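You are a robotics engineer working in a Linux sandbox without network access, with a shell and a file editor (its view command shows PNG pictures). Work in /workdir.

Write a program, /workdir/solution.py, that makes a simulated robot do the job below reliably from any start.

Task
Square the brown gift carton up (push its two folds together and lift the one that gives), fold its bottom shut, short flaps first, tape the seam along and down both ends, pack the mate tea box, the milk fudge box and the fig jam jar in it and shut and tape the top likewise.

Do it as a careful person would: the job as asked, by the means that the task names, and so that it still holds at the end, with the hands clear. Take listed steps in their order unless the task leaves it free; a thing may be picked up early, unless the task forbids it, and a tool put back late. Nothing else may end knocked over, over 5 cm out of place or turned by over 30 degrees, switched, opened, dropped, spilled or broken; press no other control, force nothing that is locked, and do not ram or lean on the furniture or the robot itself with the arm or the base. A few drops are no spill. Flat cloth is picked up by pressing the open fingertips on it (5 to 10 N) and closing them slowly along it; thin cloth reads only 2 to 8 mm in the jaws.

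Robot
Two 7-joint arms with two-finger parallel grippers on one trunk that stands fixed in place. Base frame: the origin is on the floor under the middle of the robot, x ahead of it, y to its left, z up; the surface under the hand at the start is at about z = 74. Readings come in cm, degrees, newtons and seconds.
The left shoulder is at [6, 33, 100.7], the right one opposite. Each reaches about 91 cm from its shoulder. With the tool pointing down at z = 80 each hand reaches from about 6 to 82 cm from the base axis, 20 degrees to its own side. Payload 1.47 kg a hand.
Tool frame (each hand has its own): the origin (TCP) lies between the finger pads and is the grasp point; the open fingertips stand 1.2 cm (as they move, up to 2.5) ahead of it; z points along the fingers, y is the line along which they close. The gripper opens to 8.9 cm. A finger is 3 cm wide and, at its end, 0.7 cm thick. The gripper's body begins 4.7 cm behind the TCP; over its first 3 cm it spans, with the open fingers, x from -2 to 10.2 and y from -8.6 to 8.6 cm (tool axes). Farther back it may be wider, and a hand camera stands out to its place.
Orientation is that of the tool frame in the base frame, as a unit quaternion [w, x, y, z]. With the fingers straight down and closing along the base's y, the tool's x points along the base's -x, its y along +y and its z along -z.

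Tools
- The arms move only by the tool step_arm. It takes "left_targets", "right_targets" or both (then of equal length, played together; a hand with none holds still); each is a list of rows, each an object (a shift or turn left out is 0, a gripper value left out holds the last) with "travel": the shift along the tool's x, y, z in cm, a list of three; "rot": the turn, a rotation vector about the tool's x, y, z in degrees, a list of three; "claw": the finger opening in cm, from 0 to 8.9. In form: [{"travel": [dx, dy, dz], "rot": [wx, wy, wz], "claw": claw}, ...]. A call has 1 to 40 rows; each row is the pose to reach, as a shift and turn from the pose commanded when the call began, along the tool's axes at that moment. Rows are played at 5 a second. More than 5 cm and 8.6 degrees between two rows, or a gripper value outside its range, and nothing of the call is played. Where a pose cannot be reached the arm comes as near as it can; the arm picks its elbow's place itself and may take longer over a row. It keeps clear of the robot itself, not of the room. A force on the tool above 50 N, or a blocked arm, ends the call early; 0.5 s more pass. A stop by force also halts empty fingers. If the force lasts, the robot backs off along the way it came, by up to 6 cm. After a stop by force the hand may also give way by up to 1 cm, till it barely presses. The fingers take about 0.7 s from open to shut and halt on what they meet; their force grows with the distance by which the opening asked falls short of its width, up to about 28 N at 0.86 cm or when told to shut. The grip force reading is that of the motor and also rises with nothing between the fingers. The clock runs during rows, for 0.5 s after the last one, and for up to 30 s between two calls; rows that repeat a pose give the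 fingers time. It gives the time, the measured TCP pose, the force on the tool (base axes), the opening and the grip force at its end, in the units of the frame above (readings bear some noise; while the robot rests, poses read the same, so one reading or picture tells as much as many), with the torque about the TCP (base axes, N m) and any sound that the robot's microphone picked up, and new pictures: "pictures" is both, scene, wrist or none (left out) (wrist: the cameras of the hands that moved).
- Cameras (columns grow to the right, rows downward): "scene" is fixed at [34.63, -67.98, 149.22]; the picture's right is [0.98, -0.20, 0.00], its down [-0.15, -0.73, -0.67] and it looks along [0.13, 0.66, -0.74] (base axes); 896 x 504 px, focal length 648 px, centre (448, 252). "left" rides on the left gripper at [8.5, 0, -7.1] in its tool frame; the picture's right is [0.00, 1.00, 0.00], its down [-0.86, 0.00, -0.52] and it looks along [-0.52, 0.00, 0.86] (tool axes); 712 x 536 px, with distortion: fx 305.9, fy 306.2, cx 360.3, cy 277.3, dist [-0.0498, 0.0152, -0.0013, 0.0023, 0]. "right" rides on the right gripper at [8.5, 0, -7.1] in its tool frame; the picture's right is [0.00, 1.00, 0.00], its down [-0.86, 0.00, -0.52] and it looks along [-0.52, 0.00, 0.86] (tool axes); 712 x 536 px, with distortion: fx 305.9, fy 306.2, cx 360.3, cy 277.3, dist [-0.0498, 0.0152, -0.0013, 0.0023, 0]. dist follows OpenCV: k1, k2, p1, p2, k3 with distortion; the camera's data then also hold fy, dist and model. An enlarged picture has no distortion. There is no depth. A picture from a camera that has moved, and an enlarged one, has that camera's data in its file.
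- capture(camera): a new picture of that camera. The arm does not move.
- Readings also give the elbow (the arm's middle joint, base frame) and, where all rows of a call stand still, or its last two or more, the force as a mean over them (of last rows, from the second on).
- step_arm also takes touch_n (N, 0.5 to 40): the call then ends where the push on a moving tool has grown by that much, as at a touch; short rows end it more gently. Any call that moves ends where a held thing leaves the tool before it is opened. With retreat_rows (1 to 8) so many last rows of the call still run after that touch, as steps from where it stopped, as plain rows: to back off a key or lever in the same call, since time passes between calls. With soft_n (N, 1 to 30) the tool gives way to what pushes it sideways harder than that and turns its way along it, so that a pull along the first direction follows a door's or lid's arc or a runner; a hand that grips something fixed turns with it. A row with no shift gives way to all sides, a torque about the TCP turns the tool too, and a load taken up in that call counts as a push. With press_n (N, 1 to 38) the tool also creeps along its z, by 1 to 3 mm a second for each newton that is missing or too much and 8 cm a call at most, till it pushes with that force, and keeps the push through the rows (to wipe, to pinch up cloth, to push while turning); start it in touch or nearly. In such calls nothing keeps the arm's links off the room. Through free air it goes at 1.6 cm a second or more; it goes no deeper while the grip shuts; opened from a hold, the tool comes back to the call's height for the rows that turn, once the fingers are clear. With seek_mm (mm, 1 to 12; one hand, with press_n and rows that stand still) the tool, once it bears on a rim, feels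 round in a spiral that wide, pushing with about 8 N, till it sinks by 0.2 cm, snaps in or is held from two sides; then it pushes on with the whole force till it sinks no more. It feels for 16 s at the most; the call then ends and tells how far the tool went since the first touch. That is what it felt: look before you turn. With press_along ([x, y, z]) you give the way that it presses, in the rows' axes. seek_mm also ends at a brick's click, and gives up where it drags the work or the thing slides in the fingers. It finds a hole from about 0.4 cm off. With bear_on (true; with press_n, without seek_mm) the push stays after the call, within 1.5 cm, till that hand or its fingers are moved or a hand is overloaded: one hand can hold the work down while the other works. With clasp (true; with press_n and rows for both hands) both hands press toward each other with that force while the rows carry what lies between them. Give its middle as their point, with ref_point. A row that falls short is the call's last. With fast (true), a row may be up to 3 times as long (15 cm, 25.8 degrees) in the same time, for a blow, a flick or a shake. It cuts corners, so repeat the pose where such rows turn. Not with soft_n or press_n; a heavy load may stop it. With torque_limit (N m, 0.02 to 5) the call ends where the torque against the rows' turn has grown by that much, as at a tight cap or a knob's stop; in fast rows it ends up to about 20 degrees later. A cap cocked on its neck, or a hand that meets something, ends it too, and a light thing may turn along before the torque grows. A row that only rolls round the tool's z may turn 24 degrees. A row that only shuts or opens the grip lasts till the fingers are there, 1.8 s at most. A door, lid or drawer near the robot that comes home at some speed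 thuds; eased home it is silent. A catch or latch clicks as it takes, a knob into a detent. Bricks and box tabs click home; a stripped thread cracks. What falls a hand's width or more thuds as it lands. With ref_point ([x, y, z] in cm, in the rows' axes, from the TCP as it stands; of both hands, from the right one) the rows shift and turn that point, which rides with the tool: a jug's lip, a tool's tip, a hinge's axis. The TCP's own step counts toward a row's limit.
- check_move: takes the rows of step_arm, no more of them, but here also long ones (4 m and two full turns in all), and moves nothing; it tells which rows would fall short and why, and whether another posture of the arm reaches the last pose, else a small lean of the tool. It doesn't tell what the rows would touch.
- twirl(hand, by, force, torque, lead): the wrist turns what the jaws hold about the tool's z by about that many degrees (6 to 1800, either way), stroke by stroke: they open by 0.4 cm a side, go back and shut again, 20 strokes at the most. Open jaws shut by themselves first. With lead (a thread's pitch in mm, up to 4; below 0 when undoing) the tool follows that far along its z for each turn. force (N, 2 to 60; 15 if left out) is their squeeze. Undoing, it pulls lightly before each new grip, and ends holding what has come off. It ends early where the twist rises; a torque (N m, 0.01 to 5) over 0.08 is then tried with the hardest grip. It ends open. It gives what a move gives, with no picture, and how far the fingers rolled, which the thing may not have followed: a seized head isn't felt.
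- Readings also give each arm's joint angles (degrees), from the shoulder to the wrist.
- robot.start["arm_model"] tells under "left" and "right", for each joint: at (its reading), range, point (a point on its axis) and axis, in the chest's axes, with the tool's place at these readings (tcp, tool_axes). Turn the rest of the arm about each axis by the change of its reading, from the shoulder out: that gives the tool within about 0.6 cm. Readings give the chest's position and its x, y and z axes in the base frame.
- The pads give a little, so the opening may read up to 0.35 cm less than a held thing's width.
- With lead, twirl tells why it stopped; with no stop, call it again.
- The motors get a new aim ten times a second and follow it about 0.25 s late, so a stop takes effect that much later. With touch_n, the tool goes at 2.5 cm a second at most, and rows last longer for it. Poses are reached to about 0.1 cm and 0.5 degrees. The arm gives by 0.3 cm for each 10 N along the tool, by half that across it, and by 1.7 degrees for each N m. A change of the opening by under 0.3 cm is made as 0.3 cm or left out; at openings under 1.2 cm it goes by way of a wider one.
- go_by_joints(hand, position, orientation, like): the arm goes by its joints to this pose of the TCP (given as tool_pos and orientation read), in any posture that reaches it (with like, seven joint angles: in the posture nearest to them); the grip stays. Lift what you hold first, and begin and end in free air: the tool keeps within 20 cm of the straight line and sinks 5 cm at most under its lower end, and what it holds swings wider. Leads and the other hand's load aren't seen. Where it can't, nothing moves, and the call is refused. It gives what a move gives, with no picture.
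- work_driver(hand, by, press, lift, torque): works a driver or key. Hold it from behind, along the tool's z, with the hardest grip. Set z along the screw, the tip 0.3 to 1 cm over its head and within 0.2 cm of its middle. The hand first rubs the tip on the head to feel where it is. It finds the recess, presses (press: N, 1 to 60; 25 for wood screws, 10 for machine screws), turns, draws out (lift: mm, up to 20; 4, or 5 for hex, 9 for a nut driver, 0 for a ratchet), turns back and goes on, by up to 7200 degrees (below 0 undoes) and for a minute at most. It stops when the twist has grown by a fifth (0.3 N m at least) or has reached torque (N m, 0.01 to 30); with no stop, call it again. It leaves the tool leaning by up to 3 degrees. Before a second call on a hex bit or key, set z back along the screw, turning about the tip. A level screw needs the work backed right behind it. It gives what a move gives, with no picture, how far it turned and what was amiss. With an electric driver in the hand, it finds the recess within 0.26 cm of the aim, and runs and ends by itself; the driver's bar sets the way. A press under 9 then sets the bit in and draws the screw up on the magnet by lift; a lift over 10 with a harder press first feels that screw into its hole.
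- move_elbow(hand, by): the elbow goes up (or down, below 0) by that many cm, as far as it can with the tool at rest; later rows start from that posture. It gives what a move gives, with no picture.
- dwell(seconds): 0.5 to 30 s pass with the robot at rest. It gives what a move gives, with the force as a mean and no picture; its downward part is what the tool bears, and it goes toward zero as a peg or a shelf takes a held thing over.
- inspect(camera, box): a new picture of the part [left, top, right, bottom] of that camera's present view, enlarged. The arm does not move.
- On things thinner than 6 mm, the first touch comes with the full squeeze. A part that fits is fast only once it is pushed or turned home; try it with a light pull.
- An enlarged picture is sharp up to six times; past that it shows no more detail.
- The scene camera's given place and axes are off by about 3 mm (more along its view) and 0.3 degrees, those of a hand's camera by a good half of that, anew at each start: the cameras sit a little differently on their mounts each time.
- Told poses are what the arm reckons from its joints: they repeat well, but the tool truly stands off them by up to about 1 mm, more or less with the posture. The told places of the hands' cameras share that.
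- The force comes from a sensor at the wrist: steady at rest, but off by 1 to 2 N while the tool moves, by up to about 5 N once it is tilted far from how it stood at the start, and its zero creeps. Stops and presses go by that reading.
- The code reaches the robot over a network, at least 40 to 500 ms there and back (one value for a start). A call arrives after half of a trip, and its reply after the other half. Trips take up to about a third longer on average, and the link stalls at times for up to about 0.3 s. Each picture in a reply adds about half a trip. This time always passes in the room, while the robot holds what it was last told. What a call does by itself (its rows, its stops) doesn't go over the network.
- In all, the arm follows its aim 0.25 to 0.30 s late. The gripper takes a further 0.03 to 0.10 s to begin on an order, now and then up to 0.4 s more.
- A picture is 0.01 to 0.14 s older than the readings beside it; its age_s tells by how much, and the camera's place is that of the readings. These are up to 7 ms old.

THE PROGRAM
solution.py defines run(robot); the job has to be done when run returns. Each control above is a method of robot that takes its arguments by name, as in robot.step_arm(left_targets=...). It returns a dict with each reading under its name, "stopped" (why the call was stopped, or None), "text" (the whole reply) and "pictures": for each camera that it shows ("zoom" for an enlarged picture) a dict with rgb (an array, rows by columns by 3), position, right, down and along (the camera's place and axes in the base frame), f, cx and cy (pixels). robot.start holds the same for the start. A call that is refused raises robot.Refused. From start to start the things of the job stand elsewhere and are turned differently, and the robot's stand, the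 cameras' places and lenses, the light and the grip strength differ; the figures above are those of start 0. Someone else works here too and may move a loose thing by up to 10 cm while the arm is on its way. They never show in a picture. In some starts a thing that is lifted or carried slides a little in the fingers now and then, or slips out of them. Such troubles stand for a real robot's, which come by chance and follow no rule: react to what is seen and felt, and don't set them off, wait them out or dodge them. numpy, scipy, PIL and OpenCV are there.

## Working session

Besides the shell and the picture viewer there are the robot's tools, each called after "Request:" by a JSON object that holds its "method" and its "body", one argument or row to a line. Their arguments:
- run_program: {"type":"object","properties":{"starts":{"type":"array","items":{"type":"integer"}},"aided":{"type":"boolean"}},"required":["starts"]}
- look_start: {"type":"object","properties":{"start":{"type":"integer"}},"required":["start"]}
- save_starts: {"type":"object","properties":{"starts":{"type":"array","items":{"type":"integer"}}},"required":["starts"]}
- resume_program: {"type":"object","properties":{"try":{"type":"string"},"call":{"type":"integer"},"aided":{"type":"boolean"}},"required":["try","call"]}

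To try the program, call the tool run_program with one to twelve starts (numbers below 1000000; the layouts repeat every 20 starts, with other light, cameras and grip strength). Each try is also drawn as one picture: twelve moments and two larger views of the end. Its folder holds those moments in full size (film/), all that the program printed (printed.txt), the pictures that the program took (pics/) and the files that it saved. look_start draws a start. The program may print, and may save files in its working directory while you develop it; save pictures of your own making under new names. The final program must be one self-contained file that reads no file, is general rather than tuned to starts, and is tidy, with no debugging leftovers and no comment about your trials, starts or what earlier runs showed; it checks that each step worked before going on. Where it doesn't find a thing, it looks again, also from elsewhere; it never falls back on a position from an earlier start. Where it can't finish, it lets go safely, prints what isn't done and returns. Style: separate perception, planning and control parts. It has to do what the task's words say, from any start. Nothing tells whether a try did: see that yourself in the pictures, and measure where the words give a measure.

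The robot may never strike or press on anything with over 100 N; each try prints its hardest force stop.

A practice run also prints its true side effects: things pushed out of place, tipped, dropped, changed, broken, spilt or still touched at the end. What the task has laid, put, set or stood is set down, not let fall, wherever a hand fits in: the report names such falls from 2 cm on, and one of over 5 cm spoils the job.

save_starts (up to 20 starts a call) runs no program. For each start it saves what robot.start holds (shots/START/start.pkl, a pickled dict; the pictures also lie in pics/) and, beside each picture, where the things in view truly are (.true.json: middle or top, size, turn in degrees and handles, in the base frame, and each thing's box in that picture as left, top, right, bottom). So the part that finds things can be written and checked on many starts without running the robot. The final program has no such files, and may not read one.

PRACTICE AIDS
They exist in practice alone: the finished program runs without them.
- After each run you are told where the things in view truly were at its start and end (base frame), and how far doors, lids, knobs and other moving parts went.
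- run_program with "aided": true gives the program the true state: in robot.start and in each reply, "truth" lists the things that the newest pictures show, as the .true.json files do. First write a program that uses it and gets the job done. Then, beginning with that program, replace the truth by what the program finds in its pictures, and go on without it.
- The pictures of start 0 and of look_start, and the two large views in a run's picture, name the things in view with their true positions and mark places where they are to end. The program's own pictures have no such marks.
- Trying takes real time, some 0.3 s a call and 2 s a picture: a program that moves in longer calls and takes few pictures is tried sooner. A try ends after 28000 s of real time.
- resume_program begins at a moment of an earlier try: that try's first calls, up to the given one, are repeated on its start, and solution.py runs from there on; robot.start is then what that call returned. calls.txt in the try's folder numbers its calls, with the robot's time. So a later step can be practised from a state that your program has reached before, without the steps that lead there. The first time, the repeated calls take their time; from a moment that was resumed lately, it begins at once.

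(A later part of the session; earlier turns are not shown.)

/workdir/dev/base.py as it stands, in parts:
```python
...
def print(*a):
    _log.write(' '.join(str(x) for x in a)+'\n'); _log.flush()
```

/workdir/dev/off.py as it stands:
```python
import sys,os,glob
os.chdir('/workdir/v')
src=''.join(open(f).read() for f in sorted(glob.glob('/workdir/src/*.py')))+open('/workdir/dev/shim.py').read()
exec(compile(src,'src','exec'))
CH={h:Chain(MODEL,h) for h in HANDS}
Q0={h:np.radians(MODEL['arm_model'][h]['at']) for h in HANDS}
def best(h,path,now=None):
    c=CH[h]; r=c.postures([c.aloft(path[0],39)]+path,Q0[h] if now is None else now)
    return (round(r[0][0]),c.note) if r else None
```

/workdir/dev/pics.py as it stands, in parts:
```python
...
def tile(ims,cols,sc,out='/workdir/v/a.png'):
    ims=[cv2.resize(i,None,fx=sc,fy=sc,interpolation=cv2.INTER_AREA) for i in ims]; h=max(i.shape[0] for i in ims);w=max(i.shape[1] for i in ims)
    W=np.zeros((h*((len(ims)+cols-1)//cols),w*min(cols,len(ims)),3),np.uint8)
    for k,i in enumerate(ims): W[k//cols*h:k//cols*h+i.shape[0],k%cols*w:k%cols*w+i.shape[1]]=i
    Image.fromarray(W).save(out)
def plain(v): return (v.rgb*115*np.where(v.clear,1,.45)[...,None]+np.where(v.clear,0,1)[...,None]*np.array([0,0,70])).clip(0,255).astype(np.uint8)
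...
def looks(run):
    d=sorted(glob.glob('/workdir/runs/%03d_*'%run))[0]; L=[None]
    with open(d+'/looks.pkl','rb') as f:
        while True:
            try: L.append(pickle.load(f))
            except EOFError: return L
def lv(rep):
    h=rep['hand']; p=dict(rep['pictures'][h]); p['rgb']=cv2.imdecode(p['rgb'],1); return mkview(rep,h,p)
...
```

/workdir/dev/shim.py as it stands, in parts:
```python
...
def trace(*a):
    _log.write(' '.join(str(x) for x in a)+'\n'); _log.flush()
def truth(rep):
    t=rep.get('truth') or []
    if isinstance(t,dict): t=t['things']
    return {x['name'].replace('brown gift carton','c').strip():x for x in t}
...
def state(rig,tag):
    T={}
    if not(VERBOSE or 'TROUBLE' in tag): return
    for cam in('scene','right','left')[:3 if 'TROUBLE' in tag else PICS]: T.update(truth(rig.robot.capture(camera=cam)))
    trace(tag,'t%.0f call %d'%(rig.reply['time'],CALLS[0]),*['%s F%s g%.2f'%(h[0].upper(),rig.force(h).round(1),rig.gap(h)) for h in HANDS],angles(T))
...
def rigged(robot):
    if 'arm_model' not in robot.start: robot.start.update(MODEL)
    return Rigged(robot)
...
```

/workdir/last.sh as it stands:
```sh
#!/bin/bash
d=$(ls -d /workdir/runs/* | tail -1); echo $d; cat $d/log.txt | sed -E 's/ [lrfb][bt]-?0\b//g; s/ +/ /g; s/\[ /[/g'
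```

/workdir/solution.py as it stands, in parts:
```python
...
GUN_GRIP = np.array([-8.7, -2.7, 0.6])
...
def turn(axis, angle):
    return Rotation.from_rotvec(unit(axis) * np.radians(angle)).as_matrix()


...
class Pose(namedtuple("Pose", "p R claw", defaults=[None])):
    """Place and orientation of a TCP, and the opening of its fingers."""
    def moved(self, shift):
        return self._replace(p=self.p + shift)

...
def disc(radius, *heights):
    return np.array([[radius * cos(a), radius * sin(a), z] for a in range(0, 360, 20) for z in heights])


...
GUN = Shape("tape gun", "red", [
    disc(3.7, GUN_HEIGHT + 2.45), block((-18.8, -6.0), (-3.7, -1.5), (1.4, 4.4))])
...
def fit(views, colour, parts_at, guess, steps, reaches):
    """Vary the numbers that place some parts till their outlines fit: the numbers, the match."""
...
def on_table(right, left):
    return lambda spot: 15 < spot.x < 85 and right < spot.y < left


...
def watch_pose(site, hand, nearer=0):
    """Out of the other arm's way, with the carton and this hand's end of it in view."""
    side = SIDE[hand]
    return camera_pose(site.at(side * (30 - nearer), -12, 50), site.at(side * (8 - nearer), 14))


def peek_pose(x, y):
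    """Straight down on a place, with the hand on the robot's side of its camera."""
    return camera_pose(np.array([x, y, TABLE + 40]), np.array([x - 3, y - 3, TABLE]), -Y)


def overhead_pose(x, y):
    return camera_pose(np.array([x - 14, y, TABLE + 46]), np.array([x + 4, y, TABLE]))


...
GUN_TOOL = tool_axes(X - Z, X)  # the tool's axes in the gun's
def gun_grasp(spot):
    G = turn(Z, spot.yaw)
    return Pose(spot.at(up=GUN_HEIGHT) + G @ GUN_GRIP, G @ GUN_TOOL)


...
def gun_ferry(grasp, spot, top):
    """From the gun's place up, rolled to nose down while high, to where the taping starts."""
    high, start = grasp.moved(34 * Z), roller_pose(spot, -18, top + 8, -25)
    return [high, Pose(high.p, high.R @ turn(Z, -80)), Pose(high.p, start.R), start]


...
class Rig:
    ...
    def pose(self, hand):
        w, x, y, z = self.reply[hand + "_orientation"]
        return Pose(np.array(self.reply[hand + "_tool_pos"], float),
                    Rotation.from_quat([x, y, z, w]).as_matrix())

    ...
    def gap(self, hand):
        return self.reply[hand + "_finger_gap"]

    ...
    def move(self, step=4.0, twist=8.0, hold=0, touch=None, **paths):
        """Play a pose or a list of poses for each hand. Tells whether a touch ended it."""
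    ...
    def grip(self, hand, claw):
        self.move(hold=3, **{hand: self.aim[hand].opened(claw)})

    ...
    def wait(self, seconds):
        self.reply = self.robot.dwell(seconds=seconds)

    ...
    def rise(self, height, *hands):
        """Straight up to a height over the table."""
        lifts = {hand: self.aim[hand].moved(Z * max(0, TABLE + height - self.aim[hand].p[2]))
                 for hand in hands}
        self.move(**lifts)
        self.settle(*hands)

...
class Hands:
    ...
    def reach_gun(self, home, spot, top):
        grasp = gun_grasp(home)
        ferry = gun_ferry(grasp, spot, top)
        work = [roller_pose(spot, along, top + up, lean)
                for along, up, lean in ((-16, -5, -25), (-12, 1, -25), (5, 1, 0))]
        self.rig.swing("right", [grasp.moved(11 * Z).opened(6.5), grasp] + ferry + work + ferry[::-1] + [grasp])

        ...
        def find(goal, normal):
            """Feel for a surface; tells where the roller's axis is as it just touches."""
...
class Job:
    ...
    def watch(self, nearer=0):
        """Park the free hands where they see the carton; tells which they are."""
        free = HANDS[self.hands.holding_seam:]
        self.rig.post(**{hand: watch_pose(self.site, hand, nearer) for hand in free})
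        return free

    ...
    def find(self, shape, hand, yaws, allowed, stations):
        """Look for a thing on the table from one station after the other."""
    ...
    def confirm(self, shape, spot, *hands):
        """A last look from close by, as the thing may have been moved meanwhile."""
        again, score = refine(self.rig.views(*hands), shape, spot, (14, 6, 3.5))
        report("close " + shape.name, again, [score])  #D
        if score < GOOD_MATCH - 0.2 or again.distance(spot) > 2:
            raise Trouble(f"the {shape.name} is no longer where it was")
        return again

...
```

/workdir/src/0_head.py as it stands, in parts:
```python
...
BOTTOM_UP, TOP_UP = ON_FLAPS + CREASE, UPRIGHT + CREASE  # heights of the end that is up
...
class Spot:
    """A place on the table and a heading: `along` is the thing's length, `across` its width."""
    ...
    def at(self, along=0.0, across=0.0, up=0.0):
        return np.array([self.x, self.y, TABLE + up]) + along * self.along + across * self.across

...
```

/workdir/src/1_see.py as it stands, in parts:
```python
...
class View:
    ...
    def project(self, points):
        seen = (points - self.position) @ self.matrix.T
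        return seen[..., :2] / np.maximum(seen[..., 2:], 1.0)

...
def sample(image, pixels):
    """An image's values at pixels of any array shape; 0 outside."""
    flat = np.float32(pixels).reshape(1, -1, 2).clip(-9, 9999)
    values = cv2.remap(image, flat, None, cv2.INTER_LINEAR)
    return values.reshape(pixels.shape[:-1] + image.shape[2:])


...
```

```bash
cd /workdir; ./last.sh | cut -c1-220
```

```text
/workdir/runs/036_start3
== square the carton up t0 call 0
 #2 carton (40.82 -15.13 98.4) 4.0 [0.78] err -0.18 -0.43 -0.6 RW2 BW178
 site (46.00 -21.00 90.0) (19.0, 64.0, -52.5, 6.0)
 #4 close carton (41.32 -14.83 97.7) [0.46] err 0.32 -0.13 -1.3 RW2 BW178 LW2
 squeezed -0.71 18.2
 #6 carton (42.85 -26.88 99.0) 85.0 [0.67 0.31] err -0.15 -0.18 0.0 RW86 BW94 LW86
== stand it bottom up t86 call 48
 #8 carton (42.86 -26.90 99.0) 85.0 [0.67 0.42] err -0.14 -0.20 -0.0 RW86 BW94 LW86
 squeezed -0.38 8.4
 set down [array([0.19, 0.44, 0.1 ]), array([0.11, -0.6 , 0.31])] [-0.1 0.3 1.4] [-0.2 -1.3 -0.3]
 #10 carton (46.16 -19.55 89.9) 82.0 [0.65 0.52] err -0.14 -0.15 -0.1 RW84 BW96 LW84
 squeezed -0.34 8.4
 set down [array([0.3 , 0.5 , 0.29]), array([0.06, -0.58, 0.35])] [1.3 0.2 1.9] [-0.3 -1.9 0.8]
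 #12 carton (45.86 -21.30 89.3) [2. -2.] [0.42 0.63] err -0.24 -0.30 -0.7 
== shut the bottom and tape one half t194 call 116
 #14 carton (45.88 -21.33 89.4) [2. -2.] [0.63] err -0.22 -0.33 -0.6 
 #15 carton (45.85 -21.89 88.7) [0.71] err -0.65 -0.59 -1.3 RW88 BW92 LW88 bt2
 tape [0. 0. 0. 0. 0. 0. 0. 0. 0. 0. 0. 0. 0. 0. 0.]
 #16 tape gun (46.10 -57.05 10.4) [0.85] err 
 #17 close tape gun (46.64 -57.00 10.7) [0.86] err 0.47 0.01 0.7
 found [-0.23 -9.82 1.06] [0.1 0. 1.5]
 found [-0.36 -12.94 -5.39] [-0.3 -1.2 -0.3]
 pushes [7.0, 7.0, 5.8, 6.1, 6.8, 7.0, 7.3, 8.8, 8.4, 8.6, 8.6, 9.0, 8.3] 2.19 [-0.7 1.5 11.5]
 laid back [0.3 0.01 0.02] 2.19
 #20 carton (45.85 -21.91 88.7) [0.7] err -0.55 -0.61 -1.3 RW88 BW92 LW88 bt2
 tape [1. 1. 1. 0. 0. 0. 0. 0. 0. 0. 0. 0. 0. 0. 0.]
TROUBLE the tape has gaps t406 call 212 L F[-0.2 0. 11.3] g0.00 R F[-0.1 -0.3 0.4] g8.87 RW88 BW92 LW88 lb90 rb90 fb90 bb90 bt2 | [37.7, -21.3, 87.6] y-90.0 t90
== shut the bottom and tape one half t406 call 212
 #21 carton (45.86 -21.91 88.8) [0.7] err -0.54 -0.61 -1.2 RW88 BW92 LW88 bt2
 tape [1. 1. 1. 0. 0. 0. 0. 0. 0. 0. 0. 0. 0. 0. 0.]
 #22 tape gun (46.40 -57.08 11.4) [0.86] err 
 #23 close tape gun (46.90 -57.03 11.6) [0.86] err 0.45 0.02 0.6
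 found [-0.27 -9.81 1.22] [0. 0.2 0.3]
 found [-0.26 -12.93 -5.19] [-0.2 -0.6 0.1]
 pushes [6.5, 6.7, 5.8, 5.7, 6.9, 7.4, 8.3, 9.2, 9.0, 7.7, 9.0, 9.8, 8.3] 2.19 [-0.3 0.1 10.8]
 laid back [-0.01 -0.1 0.05] 2.19
 #26 carton (45.88 -21.86 88.8) [0.72] err -0.52 -0.56 -1.2 RW88 BW92 LW88
 tape [1. 1. 1. 0. 0. 0. 0. 0. 0. 0. 0. 0. 0. 0. 0.]
TROUBLE the tape has gaps t518 call 263 L F[-0.2 -0.1 10.9] g0.00 R F[-0.2 0. 0.6] g8.87 RW88 BW92 LW88 lb90 rb90 fb90 bb90 | [37.7, -21.3, 87.6] y-90.0 t90
== shut the bottom and tape one half t518 call 263
 #27 carton (45.86 -21.87 88.8) [0.71] err -0.54 -0.57 -1.2 RW88 BW92 LW88
 tape [1. 1. 1. 0. 0. 0. 0. 0. 0. 0. 0. 0. 0. 0. 0.]
 #28 tape gun (46.80 -57.15 12.1) [0.86] err 
 #29 close tape gun (47.34 -57.08 12.3) [0.86] err 0.43 0.01 0.3
 found [-0.18 -9.7 0.98] [0.1 0.2 0.2]
 found [-0.48 -13.06 -5.22] [0.2 -1.2 0. ]
 pushes [6.5, 6.4, 6.1, 6.0, 7.7, 8.5, 8.3, 8.8, 9.0, 8.5, 9.3, 8.6, 8.3] 2.19 [0.1 0. 10.8]
 laid back [0.06 -0.17 0.05] 2.19
 #32 carton (45.83 -21.89 88.7) [0.72] err -0.57 -0.59 -1.3 RW88 BW92 LW88
 tape [1. 1. 1. 0. 0. 0. 0. 0. 0. 0. 0.1 0. 0. 0. 0. ]
TROUBLE the tape has gaps t630 call 314 L F[0. 0.1 11. ] g0.00 R F[-0.1 -0.1 0.7] g8.87 RW88 BW92 LW88 lb90 rb90 fb90 bb90 | [37.7, -21.3, 87.6] y-90.0 t90
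== shut the bottom and tape one half t630 call 314
 #33 carton (45.83 -21.89 88.6) [0.72] err -0.57 -0.59 -1.4 RW88 BW92 LW88
 tape [1. 1. 1. 0. 0. 0. 0. 0. 0. 0. 0.1 0. 0. 0. 0. ]
 #34 tape gun (47.36 -57.28 12.9) [0.85] err 
 #35 close tape gun (47.89 -57.19 13.1) [0.86] err 0.40 -0.05 0.1
 found [-0.21 -9.72 1.01] [0.1 0.2 0.4]
 found [-0.33 -13. -5.23] [0.1 -1.6 -0.2]
 pushes [6.5, 6.5, 6.4, 5.6, 7.5, 8.0, 8.2, 8.0, 9.2, 8.2, 9.2, 8.5, 9.2] 2.19 [-0.4 0.4 11.1]
TROUBLE a move was stopped: stopped in row 16 (right hand): the held thing left the tool; the commanded pose is now the measured one t722 call 356 L F[-0.7 0.8 11.4] g0.00 R F[-0.1 -0.1 0.4] g0.00 RW88 BW92 LW88 lb90 rb9
== shut the bottom and tape one half t733 call 358
 #38 carton (45.88 -21.86 88.6) [0.71] err -0.62 -0.66 -1.4 RW88 BW92 LW88
 tape [1. 1. 1. 0. 0. 0. 0. 0. 0. 0. 0. 0. 0. 0. 0.]
 #39 tape gun (47.17 -60.75 14.8) [0.84] err 
 #40 close tape gun (47.68 -60.68 15.1) [0.86] err 0.42 0.01 1.1
 found [-0.29 -9.72 1.37] [-0.1 0.2 1.5]
 found [-0.21 -13.09 -5.39] [-0.4 -1.6 0.3]
 pushes [6.9, 6.4, 6.1, 6.4, 6.9, 7.4, 8.4, 8.7, 8.4, 10.1, 9.5, 8.9, 8.9] 2.19 [0.1 0. 11.1]
TROUBLE a move was stopped: stopped in row 14 (right hand): the held thing left the tool; the commanded pose is now the measured one t831 call 405 L F[0.2 -0.2 10.9] g0.00 R F[0.1 -0.3 0. ] g0.00 RW88 BW92 LW88 lb90 rb90
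```

View /workdir/runs/036_start3/film.png

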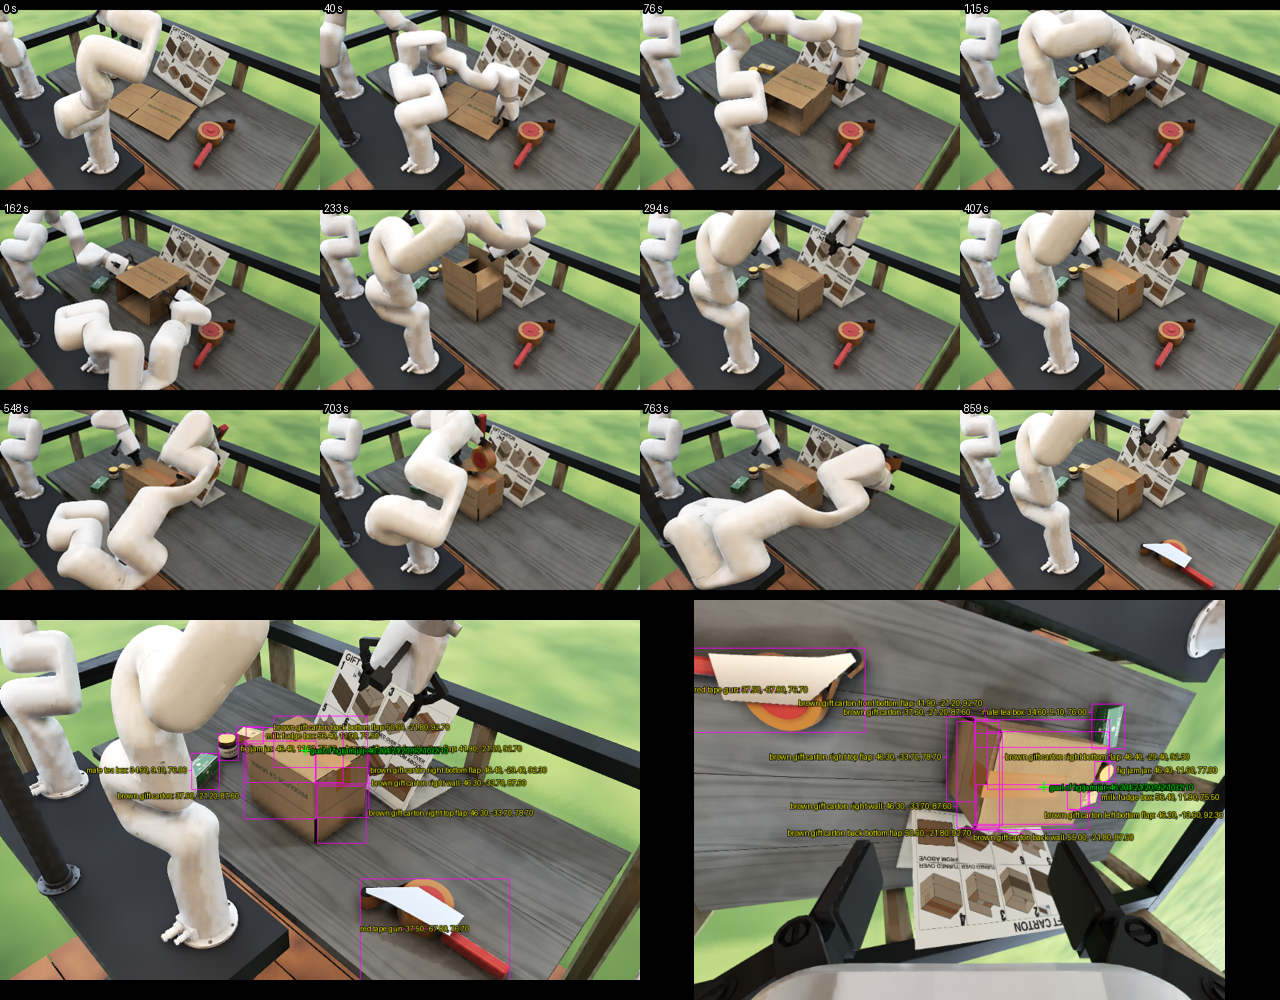

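```bash
cd /workdir && sed -n 345,362p runs/036_start3/calls.txt | cut -c1-260; cat > /tmp/a.py <<'E'
exec(open('/workdir/dev/pics.py').read())
L=looks(36)
print(len(L))
ims=[]
for n in (18,19,36,37,41,42):
    r=L[n]; v=lv(r); ims.append(plain(v)[:480]); print(n,r['time'],r['right_finger_gap'],r['right_finger_force'],r['right_contact_force'],r['right_moment'],[ (t['centre'],t['yaw'],t.get('tilt')) for k,t in truth(r).items() if 'gun' in k])
tile(ims,3,0.6)
E
python3 /tmp/a.py
```

```text
345 698.4 s step_arm
346 700.8 s step_arm
347 703.2 s step_arm
348 705.5 s step_arm
349 707.5 s step_arm
350 708.9 s step_arm
351 709.1 s capture
352 718.1 s step_arm
353 722.2 s step_arm
354 722.4 s capture
355 722.8 s capture
356 723.2 s capture
357 726.2 s step_arm
358 733.0 s step_arm
359 734.5 s step_arm
360 739.2 s go_by_joints
361 739.5 s check_move
362 741.0 s step_arm
43
18 324.5 2.19 27.9 [-0.3, -0.2, -4.1] [-0.06, -0.11, 0.04] [([45.2, -50.6, 111.6], 88.0, 90)]
19 372.5 2.19 27.7 [-0.2, 0.0, -4.0] [0.07, -0.09, 0.01] [([45.7, -23.2, 110.7], 51.0, 91)]
36 660.4 2.19 27.8 [-0.1, -0.3, -3.6] [-0.06, -0.04, 0.06] [([45.3, -50.6, 111.8], 87.0, 90)]
37 708.9 2.19 27.9 [-0.2, -0.2, -3.9] [0.1, -0.05, 0.03] [([46.0, -23.2, 110.6], 32.0, 91)]
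41 770.3 2.19 27.7 [-0.1, -0.3, -4.3] [-0.03, -0.1, 0.06] [([45.4, -50.5, 111.5], 82.0, 93)]
42 818.6 2.19 27.9 [-0.2, -0.5, -4.1] [0.11, -0.05, 0.07] [([46.2, -23.2, 110.8], 6.0, 94)]
```

View /workdir/v/a.png

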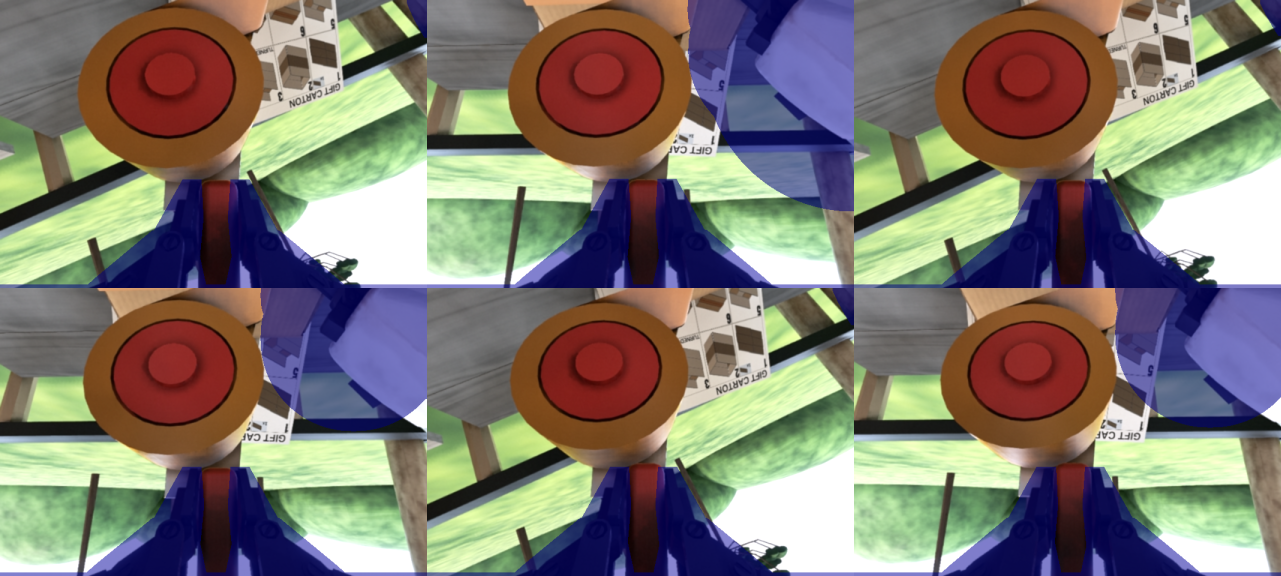

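```bash
cd /workdir && ls runs/036_start3/pics | grep -v json | tail -22 | tr '\n' ' '; cat mont.py | head -30; grep -n "TROUBLE a move" runs/036_start3/log.txt | cut -c150-400
```

```text
318_right.png 343_right.png 355_right.png 356_scene.png 357_right.png 358_left.png 359_right.png 360_right.png 365_right.png 371_right.png 397_right.png 400_scene.png 401_right.png 402_left.png 410_right.png 411_right.png 416_right.png 423_right.png 448_right.png 451_scene.png 452_right.png 453_left.png import sys,glob
from PIL import Image,ImageDraw
# usage: mont.py run cols scale crop(l,t,r,b or -) names...
run=sys.argv[1]; d=sorted(glob.glob('/workdir/runs/*'))[-1] if run=='-' else glob.glob('/workdir/runs/%03d_*'%int(run))[0]
cols=int(sys.argv[2]); sc=float(sys.argv[3]); crop=None if sys.argv[4]=='-' else tuple(map(int,sys.argv[4].split(',')))
fs=[]
for n in sys.argv[5:]: fs+=sorted(glob.glob(d+'/'+(n if '/' in n else 'pics/'+n)+'*.png')+glob.glob(d+'/'+n+'*.jpg'))
ims=[]
for f in fs:
    im=Image.open(f).convert('RGB')
    if crop: im=im.crop(crop)
    im=im.resize((int(im.width*sc),int(im.height*sc)),Image.LANCZOS); ImageDraw.Draw(im).text((3,3),f.split('/')[-1],fill=(255,0,255)); ims.append(im)
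w=max(i.width for i in ims);h=max(i.height for i in ims)
W=Image.new('RGB',(w*min(cols,len(ims)),h*((len(ims)+cols-1)//cols)))
for i,im in enumerate(ims): W.paste(im,(i%cols*w,i//cols*h))
W.save('/workdir/v/a.png'); print(W.size,len(ims))
 L F[-0.7  0.8 11.4] g0.00 R F[-0.1 -0.1  0.4] g0.00 RW88 BW92 LW88 lb90 rb90 fb90 bb90 lt-0 rt0 ft-1 bt2 | [37.7, -21.2, 87.6] y-90.0 t90
 L F[ 0.2 -0.2 10.9] g0.00 R F[ 0.1 -0.3  0. ] g0.00 RW88 BW92 LW88 lb90 rb90 fb90 bb90 lt-0 rt0 ft-0 bt2 | [37.7, -21.2, 87.6] y-90.0 t90
```

```bash
cd /workdir && python3 mont.py 36 2 0.7 - 400 401 451 452
```

```text
(1254, 750) 4
```

View /workdir/v/a.png

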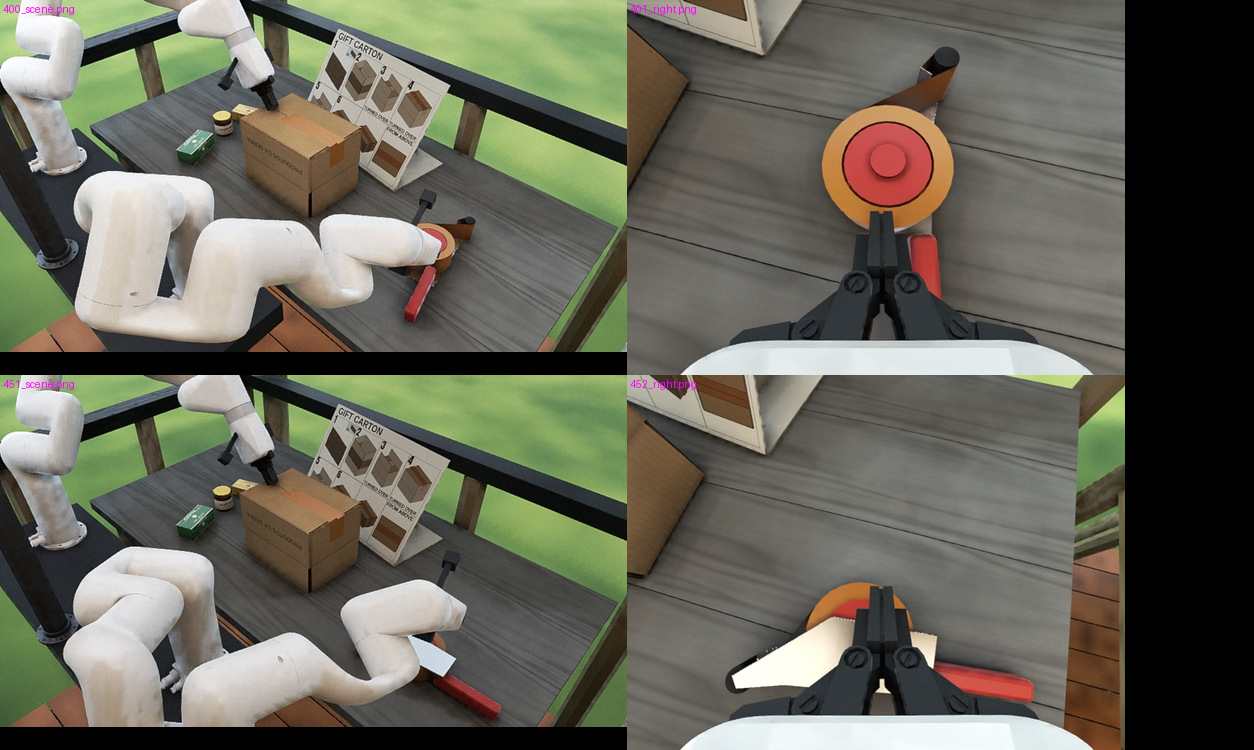

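```bash
cd /workdir
cat > /tmp/a.py <<'E'
exec(open('/workdir/dev/pics.py').read())
L=looks(36)
ims=[]
sp=Spot(46.35,-21.4,90)
for n in (15,20):
    r=L[n]; v=lv(r); raw=cv2.imdecode(r['pictures']['right']['rgb'],1); ims.append(raw[60:400,200:560].copy()); ims.append(plain(v)[60:400,200:560].copy())
    for al in (-10,-4,2,8):
        P=np.array([sp.at(al,a,BOTTOM_UP+.2) for a in (-6,-4,-1.5,1.5,4,6)])
        print(n,al,[tuple(np.round(x,2)) for x in sample(v.hsv,v.project(P))], sample(raw.astype(np.float32),v.project(P))[[1,2]].round().tolist())
    P=np.array([sp.at(-12.4,a,BOTTOM_UP-3) for a in (-6,-4,-1.5,1.5,4,6)]);print(n,'wall',[tuple(np.round(x,2)) for x in sample(v.hsv,v.project(P))])
tile(ims,4,0.9)
E
python3 /tmp/a.py
```

```text
15 -10 [(36.04, 0.34, 1.82), (35.61, 0.35, 1.77), (34.59, 0.35, 1.75), (33.94, 0.37, 1.67), (33.29, 0.37, 1.68), (34.46, 0.37, 1.69)] [[202.0, 172.0, 122.0], [200.0, 168.0, 121.0]]
15 -4 [(36.14, 0.36, 1.79), (35.4, 0.36, 1.78), (34.99, 0.36, 1.74), (33.69, 0.38, 1.67), (33.91, 0.38, 1.68), (33.52, 0.38, 1.65)] [[203.0, 172.0, 121.0], [199.0, 168.0, 119.0]]
15 2 [(33.9, 0.38, 1.69), (33.7, 0.39, 1.68), (32.97, 0.39, 1.64), (33.24, 0.38, 1.64), (32.72, 0.39, 1.63), (33.53, 0.38, 1.65)] [[193.0, 158.0, 109.0], [187.0, 152.0, 106.0]]
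15 8 [(32.35, 0.42, 1.61), (31.72, 0.43, 1.51), (29.09, 0.47, 0.77), (30.9, 0.4, 1.44), (32.82, 0.38, 1.57), (33.23, 0.37, 1.62)] [[173.0, 137.0, 93.0], [66.0, 49.0, 32.0]]
15 wall [(27.87, 0.45, 1.16), (28.76, 0.45, 1.13), (28.52, 0.45, 1.08), (28.77, 0.44, 1.06), (29.3, 0.44, 1.05), (28.65, 0.43, 1.06)]
20 -10 [(36.14, 0.34, 1.82), (35.53, 0.35, 1.77), (31.26, 0.55, 1.84), (31.22, 0.53, 1.86), (33.98, 0.37, 1.66), (33.94, 0.37, 1.67)] [[196.0, 166.0, 118.0], [203.0, 148.0, 85.0]]
20 -4 [(36.41, 0.35, 1.8), (36.18, 0.36, 1.78), (30.05, 0.47, 1.85), (30.0, 0.47, 1.86), (33.49, 0.38, 1.67), (32.76, 0.38, 1.65)] [[197.0, 168.0, 118.0], [204.0, 155.0, 101.0]]
20 2 [(33.82, 0.38, 1.7), (33.72, 0.39, 1.68), (28.72, 0.55, 1.76), (29.25, 0.45, 1.84), (32.6, 0.38, 1.64), (32.88, 0.38, 1.64)] [[188.0, 155.0, 108.0], [195.0, 138.0, 83.0]]
20 8 [(31.91, 0.41, 1.62), (31.42, 0.43, 1.54), (28.35, 0.46, 0.78), (31.21, 0.39, 1.37), (32.57, 0.38, 1.59), (32.88, 0.37, 1.61)] [[170.0, 133.0, 91.0], [64.0, 48.0, 31.0]]
20 wall [(28.41, 0.45, 1.14), (28.01, 0.45, 1.14), (26.6, 0.72, 1.14), (26.71, 0.71, 1.11), (28.11, 0.43, 1.05), (27.84, 0.42, 1.08)]
```

View /workdir/v/a.png

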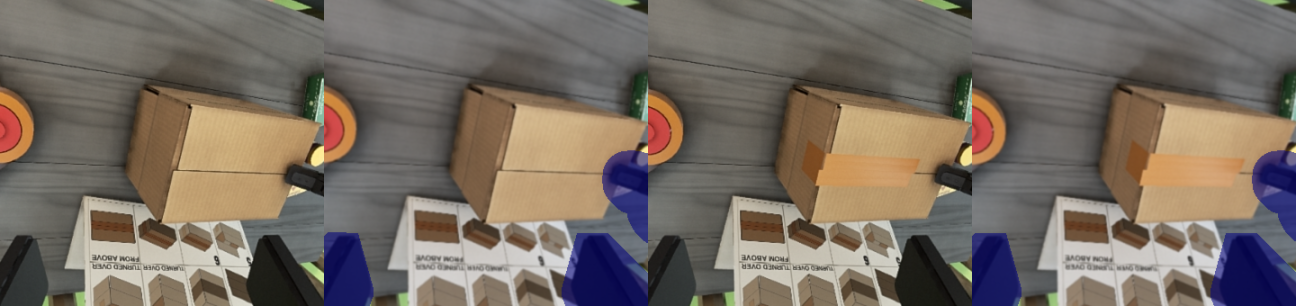

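```bash
cd /workdir && cat > dev/g1.py <<'E'
def gun_parts(pose, hold):
    G = pose.R @ GUN_TOOL.T
    return [pose.p + G @ [hold[0], 0, hold[1]] + (disc(3.7, 2.45) - GUN_GRIP) @ (G @ turn(Y, hold[2])).T]
def gun_hold(rig, tag):
    views = rig.views("right"); pose = rig.pose("right")
    hold, score = fit(views, "red", lambda x: gun_parts(pose, x), np.zeros(3), np.array([.3, .3, 2]), (14, 6, 2.5, 2.5))
    hub = gun_parts(Pose(np.zeros(3), GUN_TOOL), hold)[0].mean(0)
    t = [(t['centre'], t['yaw'], t['tilt']) for k, t in TR.items() if 'gun' in k]
    trace('  ', tag, 't%.0f' % rig.reply['time'], hold.round(2), hub.round(2), round(score, 2), rig.gap('right'), rig.reply['right_finger_force'], rig.reply['right_moment'], t[0][2] if t else '')
def run(robot):
    robot = rigged(robot)
    job = Job(robot); rig = job.rig; H = job.hands; spot = Spot(46, -21, 90); top = BOTTOM_UP
    job.watch()
    for k in range(4):
        try:
            stations = [watch_pose(job.site, "right"), overhead_pose(46, -56), peek_pose(58, -54)]
            home = job.find(GUN, "right", range(0, 360, 6), on_table(-80, -25), stations)
            H.reach_gun(home, spot, top)
            home = job.confirm(GUN, home, "right")
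            grasp = gun_grasp(home); ferry = gun_ferry(grasp, spot, top)
            rig.move(right=grasp.moved(6 * Z)); rig.move(right=grasp, step=1, touch=8); rig.grip("right", 0)
            gun_hold(rig, 'table')
            rig.move(right=grasp.moved(4 * Z), step=2.5, hold=1); gun_hold(rig, 'low')
            if k == 0:
                rig.wait(10); gun_hold(rig, 'low+10')
            rig.move(right=ferry, step=2.5, twist=6, hold=1); gun_hold(rig, 'there')
            rig.move(right=ferry[::-1] + [grasp.moved(4 * Z)], step=2.5, twist=6, hold=1); gun_hold(rig, 'back')
            rig.move(right=grasp.moved(-1 * Z), step=.2, touch=4)
            rig.grip("right", 6.5); rig.rise(12, "right")
        except Trouble as e:
            state(rig, 'TROUBLE %s z%.1f' % (e, rig.pose('right').p[2]))
            rig.rise(20, "right")
E
(cat src/*.py dev/shim.py dev/g1.py) > solution.py; python3 -m py_compile solution.py
```

```text
(no output)
```

Request:
{"method": "run_program", "body": {
  "starts": [3,1,2,4],
  "aided": true
}}

```text
start 3: the program ran to its end; ended at 215 s after 106 calls; force stops 0; side effects: none; picture: runs/037_start3/film.png
truly, at the start (base frame, cm): brown gift carton middle [41.0, -14.7, 74.2], turned -81.0 degrees; mate tea box middle [34.6, 9.1, 76.0], turned 20.0 degrees; brown gift carton inside top [36.6, -15.4, 82.8], turned -81.0 degrees; milk fudge box middle [56.4, 11.9, 75.5], turned -72.0 degrees; fig jam jar middle [46.4, 11.6, 77.0], turned 8.0 degrees; brown gift carton left wall middle [40.5, -11.2, 74.9], turned to 2.0 degrees (shut 90.0, open 0.0); brown gift carton back wall middle [43.6, -31.5, 75.2], turned to 178.0 degrees (shut 90.0, open 0.0); brown gift carton left bottom flap middle [31.6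, -12.6, 74.9], turned to 0.0 degrees (shut 90.0, open 0.0); brown gift carton left top flap middle [49.3, -9.9, 74.9], turned to 0.0 degrees (shut 90.0, open 0.0); brown gift carton front bottom flap middle [31.7, -16.2, 74.2], turned to 0.0 degrees (shut 90.0, open 0.0); brown gift carton front top flap middle [50.3, -13.3, 74.2], turned to 0.0 degrees (shut 90.0, open 0.0); brown gift carton back bottom flap middle [34.3, -33.0, 75.2], turned to 0.0 degrees (shut 90.0, open 0.0); brown gift carton back top flap middle [52.9, -30.1, 75.2], turned to 0.0 degrees (shut 90.0, open 0.0); brown gift carton right wall middle [44.2, -35.0, 74.5], turned to 2.0 degrees (shut 90.0, open 0.0); brown gift carton right bottom flap middle [35.3, -36.4, 74.5], turned to -0.0 degrees (shut 90.0, open 0.0); brown gift carton right top flap middle [53.0, -33.6, 74.5], turned to -0.0 degrees (shut 90.0, open 0.0)
truly, at the end (base frame, cm): brown gift carton middle [41.0, -14.7, 74.2], turned -81.0 degrees; mate tea box middle [34.6, 9.1, 76.0], turned 20.0 degrees; brown gift carton inside top [36.6, -15.4, 82.8], turned -81.0 degrees; milk fudge box middle [56.4, 11.9, 75.5], turned -72.0 degrees; fig jam jar middle [46.4, 11.6, 77.0], turned 8.0 degrees; brown gift carton right top flap middle [53.0, -33.6, 74.5], turned to -0.0 degrees (shut 90.0, open 0.0); brown gift carton right wall middle [44.2, -35.0, 74.5], turned to 2.0 degrees (shut 90.0, open 0.0); red tape gun middle [36.4, -75.9, 76.7], turned 115.0 degrees; brown gift carton back top flap middle [52.9, -30.1, 75.2], turned to 0.0 degrees (shut 90.0, open 0.0); brown gift carton back wall middle [43.6, -31.5, 75.2], turned to 178.0 degrees (shut 90.0, open 0.0); brown gift carton right bottom flap middle [35.3, -36.4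, 74.5], turned to -0.0 degrees (shut 90.0, open 0.0); brown gift carton back bottom flap middle [34.3, -33.0, 75.2], turned to 0.0 degrees (shut 90.0, open 0.0); leaflet middle [72.7, -22.8, 87.3], turned -99.0 degrees
truly, parts that move: brown gift carton left wall turns from 90 (shut) to 0 (open) degrees: 2 at the start, 2 to 2 on the way, 2 at the end; brown gift carton back wall turns from 90 (shut) to 0 (open) degrees: 178 at the start, 178 to 178 on the way, 178 at the end; brown gift carton left bottom flap turns from 90 (shut) to 0 (open) degrees: 0 at the start, 0 to 0 on the way, 0 at the end; brown gift carton left top flap turns from 90 (shut) to 0 (open) degrees: 0 at the start, 0 to 0 on the way, 0 at the end; brown gift carton front bottom flap turns from 90 (shut) to 0 (open) degrees: 0 at the start, 0 to 0 on the way, 0 at the end; brown gift carton front top flap turns from 90 (shut) to 0 (open) degrees: 0 at the start, 0 to 0 on the way, 0 at the end; brown gift carton back bottom flap turns from 90 (shut) to 0 (open) degrees: 0 at the start, 0 to 0 on the way, 0 at the end; brown gift carton back top flap turns from 90 (shut) to 0 (open) degrees: 0 at the start, 0 to 0 on the way, 0 at the end

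start 1: the program ran to its end; ended at 274 s after 111 calls; force stops 0; side effects: none; picture: runs/037_start1/film.png
truly, at the start (base frame, cm): brown gift carton middle [54.4, -16.8, 74.2], turned -72.0 degrees; mate tea box middle [60.3, 11.2, 76.0], turned 132.0 degrees; brown gift carton inside top [50.1, -18.2, 82.8], turned -72.0 degrees; milk fudge box middle [46.7, 13.6, 75.5], turned -18.0 degrees; fig jam jar middle [70.1, -3.4, 77.0], turned -109.0 degrees; brown gift carton back bottom flap middle [50.6, -35.9, 75.2], turned to 0.0 degrees (shut 90.0, open 0.0); brown gift carton back wall middle [59.6, -33.0, 75.2], turned to 178.0 degrees (shut 90.0, open 0.0); brown gift carton right bottom flap middle [52.1, -39.1, 74.5], turned to -0.0 degrees (shut 90.0, open 0.0); brown gift carton right wall middle [60.6, -36.4, 74.5], turned to 2.0 degrees (shut 90.0, open 0.0); brown gift carton back top flap middle [68.5, -30.1, 75.2], turned to 0.0 degrees (shut 90.0, open 0.0); brown gift carton right top flap middle [69.2, -33.6, 74.5], turned to -0.0 degrees (shut 90.0, open 0.0); brown gift carton front bottom flap middle [45.4, -19.7, 74.2], turned to 0.0 degrees (shut 90.0, open 0.0); brown gift carton left wall middle [53.3, -13.5, 74.9], turned to 2.0 degrees (shut 90.0, open 0.0); brown gift carton left bottom flap middle [44.7, -16.2, 74.9], turned to 0.0 degrees (shut 90.0, open 0.0); brown gift carton left top flap middle [61.8, -10.7, 74.9], turned to 0.0 degrees (shut 90.0, open 0.0); brown gift carton front top flap middle [63.3, -13.9, 74.2], turned to 0.0 degrees (shut 90.0, open 0.0)
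truly, at the end (base frame, cm): brown gift carton middle [54.4, -16.8, 74.2], turned -72.0 degrees; mate tea box middle [60.3, 11.2, 76.0], turned 132.0 degrees; brown gift carton inside top [50.1, -18.2, 82.8], turned -72.0 degrees; milk fudge box middle [46.7, 13.6, 75.5], turned -18.0 degrees; fig jam jar middle [70.1, -3.4, 77.0], turned -109.0 degrees; red tape gun middle [62.9, -64.0, 76.9], turned 12.0 degrees; brown gift carton right bottom flap middle [52.1, -39.1, 74.5], turned to -0.0 degrees (shut 90.0, open 0.0); brown gift carton right wall middle [60.6, -36.4, 74.5], turned to 2.0 degrees (shut 90.0, open 0.0); brown gift carton back bottom flap middle [50.6, -35.9, 75.2], turned to 0.0 degrees (shut 90.0, open 0.0); brown gift carton back wall middle [59.6, -33.0, 75.2], turned to 178.0 degrees (shut 90.0, open 0.0); brown gift carton right top flap middle [69.2, -33.6, 74.5], turned to -0.0 degrees (shut 90.0, open 0.0); brown gift carton back top flap middle [68.5, -30.1, 75.2], turned to 0.0 degrees (shut 90.0, open 0.0)
truly, parts that move: brown gift carton back bottom flap turns from 90 (shut) to 0 (open) degrees: 0 at the start, 0 to 0 on the way, 0 at the end; brown gift carton back wall turns from 90 (shut) to 0 (open) degrees: 178 at the start, 178 to 178 on the way, 178 at the end; brown gift carton right bottom flap turns from 90 (shut) to 0 (open) degrees: -0 at the start, -0 to -0 on the way, -0 at the end; brown gift carton right wall turns from 90 (shut) to 0 (open) degrees: 2 at the start, 2 to 2 on the way, 2 at the end; brown gift carton back top flap turns from 90 (shut) to 0 (open) degrees: 0 at the start, 0 to 0 on the way, 0 at the end; brown gift carton right top flap turns from 90 (shut) to 0 (open) degrees: -0 at the start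, -0 to -0 on the way, -0 at the end; brown gift carton front bottom flap turns from 90 (shut) to 0 (open) degrees: 0 at the start, 0 to 0 on the way, 0 at the end; brown gift carton left wall turns from 90 (shut) to 0 (open) degrees: 2 at the start, 2 to 2 on the way, 2 at the end

start 2: the program ran to its end; ended at 261 s after 111 calls; force stops 0; side effects: none; picture: runs/037_start2/film.png
truly, at the start (base frame, cm): brown gift carton middle [38.1, -10.9, 74.2], turned -78.0 degrees; mate tea box middle [42.3, 16.2, 76.0], turned -124.0 degrees; brown gift carton inside top [33.8, -11.8, 82.8], turned -78.0 degrees; milk fudge box middle [53.6, 19.9, 75.5], turned -122.0 degrees; fig jam jar middle [54.3, 3.1, 77.0], turned -73.0 degrees; brown gift carton back wall middle [41.7, -27.5, 75.2], turned to 178.0 degrees (shut 90.0, open 0.0); brown gift carton back bottom flap middle [32.5, -29.4, 75.2], turned to 0.0 degrees (shut 90.0, open 0.0); brown gift carton right wall middle [42.4, -30.9, 74.5], turned to 2.0 degrees (shut 90.0, open 0.0); brown gift carton back top flap middle [50.9, -25.5, 75.2], turned to 0.0 degrees (shut 90.0, open 0.0); brown gift carton right bottom flap middle [33.6, -32.8, 74.5], turned to -0.0 degrees (shut 90.0, open 0.0); brown gift carton right top flap middle [51.2, -29.0, 74.5], turned to -0.0 degrees (shut 90.0, open 0.0); brown gift carton left wall middle [37.4, -7.4, 74.9], turned to 2.0 degrees (shut 90.0, open 0.0); brown gift carton front bottom flap middle [29.0, -12.8, 74.2], turned to 0.0 degrees (shut 90.0, open 0.0); brown gift carton front top flap middle [47.3, -8.9, 74.2], turned to 0.0 degrees (shut 90.0, open 0.0); brown gift carton left bottom flap middle [28.6, -9.3, 74.9], turned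 to 0.0 degrees (shut 90.0, open 0.0); brown gift carton left top flap middle [46.2, -5.5, 74.9], turned to 0.0 degrees (shut 90.0, open 0.0)
truly, at the end (base frame, cm): brown gift carton middle [38.1, -10.9, 74.2], turned -78.0 degrees; mate tea box middle [42.3, 16.2, 76.0], turned -124.0 degrees; brown gift carton inside top [33.8, -11.8, 82.8], turned -78.0 degrees; milk fudge box middle [53.6, 19.9, 75.5], turned -122.0 degrees; fig jam jar middle [54.3, 3.1, 77.0], turned -73.0 degrees; red tape gun middle [42.9, -58.3, 76.9], turned 13.0 degrees; brown gift carton right bottom flap middle [33.6, -32.8, 74.5], turned to -0.0 degrees (shut 90.0, open 0.0); brown gift carton right wall middle [42.4, -30.9, 74.5], turned to 2.0 degrees (shut 90.0, open 0.0); brown gift carton back bottom flap middle [32.5, -29.4, 75.2], turned to 0.0 degrees (shut 90.0, open 0.0); brown gift carton back wall middle [41.7, -27.5, 75.2], turned to 178.0 degrees (shut 90.0, open 0.0); brown gift carton right top flap middle [51.2, -29.0, 74.5], turned to -0.0 degrees (shut 90.0, open 0.0); brown gift carton back top flap middle [50.9, -25.5, 75.2], turned to 0.0 degrees (shut 90.0, open 0.0); brown gift carton left top flap middle [46.2, -5.5, 74.9], turned to 0.0 degrees (shut 90.0, open 0.0)
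truly, parts that move: brown gift carton back wall turns from 90 (shut) to 0 (open) degrees: 178 at the start, 178 to 178 on the way, 178 at the end; brown gift carton back bottom flap turns from 90 (shut) to 0 (open) degrees: 0 at the start, 0 to 0 on the way, 0 at the end; brown gift carton right wall turns from 90 (shut) to 0 (open) degrees: 2 at the start, 2 to 2 on the way, 2 at the end; brown gift carton back top flap turns from 90 (shut) to 0 (open) degrees: 0 at the start, 0 to 0 on the way, 0 at the end; brown gift carton right bottom flap turns from 90 (shut) to 0 (open) degrees: -0 at the start, -0 to -0 on the way, -0 at the end; brown gift carton right top flap turns from 90 (shut) to 0 (open) degrees: -0 at the start, -0 to -0 on the way, -0 at the end; brown gift carton left wall turns from 90 (shut) to 0 (open) degrees: 2 at the start, 2 to 2 on the way, 2 at the end; brown gift carton front bottom flap turns from 90 (shut) to 0 (open) degrees: 0 at the start, 0 to 0 on the way, 0 at the end

start 4: the program ran to its end; ended at 249 s after 111 calls; force stops 0; side effects: none; picture: runs/037_start4/film.png
truly, at the start (base frame, cm): brown gift carton middle [39.3, -16.2, 74.2], turned -60.0 degrees; mate tea box middle [32.4, 7.2, 76.0], turned 96.0 degrees; brown gift carton inside top [35.4, -18.4, 82.8], turned -60.0 degrees; milk fudge box middle [62.1, 5.2, 75.5], turned -92.0 degrees; fig jam jar middle [55.0, 21.2, 77.0], turned -141.0 degrees; brown gift carton back wall middle [47.8, -30.9, 75.2], turned to 178.0 degrees (shut 90.0, open 0.0); brown gift carton back bottom flap middle [39.7, -35.6, 75.2], turned to 0.0 degrees (shut 90.0, open 0.0); brown gift carton back top flap middle [55.9, -26.1, 75.2], turned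 to 0.0 degrees (shut 90.0, open 0.0); brown gift carton front bottom flap middle [31.1, -20.9, 74.2], turned to 0.0 degrees (shut 90.0, open 0.0); brown gift carton left wall middle [37.5, -13.1, 74.9], turned to 2.0 degrees (shut 90.0, open 0.0); brown gift carton left bottom flap middle [29.7, -17.7, 74.9], turned to 0.0 degrees (shut 90.0, open 0.0); brown gift carton front top flap middle [47.4, -11.5, 74.2], turned to 0.0 degrees (shut 90.0, open 0.0); brown gift carton left top flap middle [45.3, -8.6, 74.9], turned to 0.0 degrees (shut 90.0, open 0.0); leaflet middle [75.9, -24.5, 87.3], turned -76.0 degrees; red tape gun middle [47.9, -58.6, 76.9], turned 10.0 degrees
truly, at the end (base frame, cm): brown gift carton middle [39.3, -16.2, 74.2], turned -60.0 degrees; mate tea box middle [32.4, 7.2, 76.0], turned 96.0 degrees; brown gift carton inside top [35.4, -18.4, 82.8], turned -60.0 degrees; milk fudge box middle [62.1, 5.2, 75.5], turned -92.0 degrees; fig jam jar middle [55.0, 21.2, 77.0], turned -141.0 degrees; red tape gun middle [48.0, -58.6, 76.9], turned 13.0 degrees; brown gift carton right bottom flap middle [41.8, -38.4, 74.5], turned to -0.0 degrees (shut 90.0, open 0.0); brown gift carton back bottom flap middle [39.7, -35.6, 75.2], turned to 0.0 degrees (shut 90.0, open 0.0); brown gift carton right wall middle [49.6, -33.9, 74.5], turned to 2.0 degrees (shut 90.0, open 0.0); brown gift carton back wall middle [47.8, -30.9, 75.2], turned to 178.0 degrees (shut 90.0, open 0.0); brown gift carton right top flap middle [57.3, -29.4, 74.5], turned to -0.0 degrees (shut 90.0, open 0.0); brown gift carton back top flap middle [55.9, -26.1, 75.2], turned to 0.0 degrees (shut 90.0, open 0.0); brown gift carton front bottom flap middle [31.1, -20.9,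 74.2], turned to 0.0 degrees (shut 90.0, open 0.0)
truly, parts that move: brown gift carton back wall turns from 90 (shut) to 0 (open) degrees: 178 at the start, 178 to 178 on the way, 178 at the end; brown gift carton back bottom flap turns from 90 (shut) to 0 (open) degrees: 0 at the start, 0 to 0 on the way, 0 at the end; brown gift carton back top flap turns from 90 (shut) to 0 (open) degrees: 0 at the start, 0 to 0 on the way, 0 at the end; brown gift carton front bottom flap turns from 90 (shut) to 0 (open) degrees: 0 at the start, 0 to 0 on the way, 0 at the end; brown gift carton left wall turns from 90 (shut) to 0 (open) degrees: 2 at the start, 2 to 2 on the way, 2 at the end; brown gift carton left bottom flap turns from 90 (shut) to 0 (open) degrees: 0 at the start, 0 to 0 on the way, 0 at the end; brown gift carton front top flap turns from 90 (shut) to 0 (open) degrees: 0 at the start, 0 to 0 on the way, 0 at the end; brown gift carton left top flap turns from 90 (shut) to 0 (open) degrees: 0 at the start, 0 to 0 on the way, 0 at the end
```

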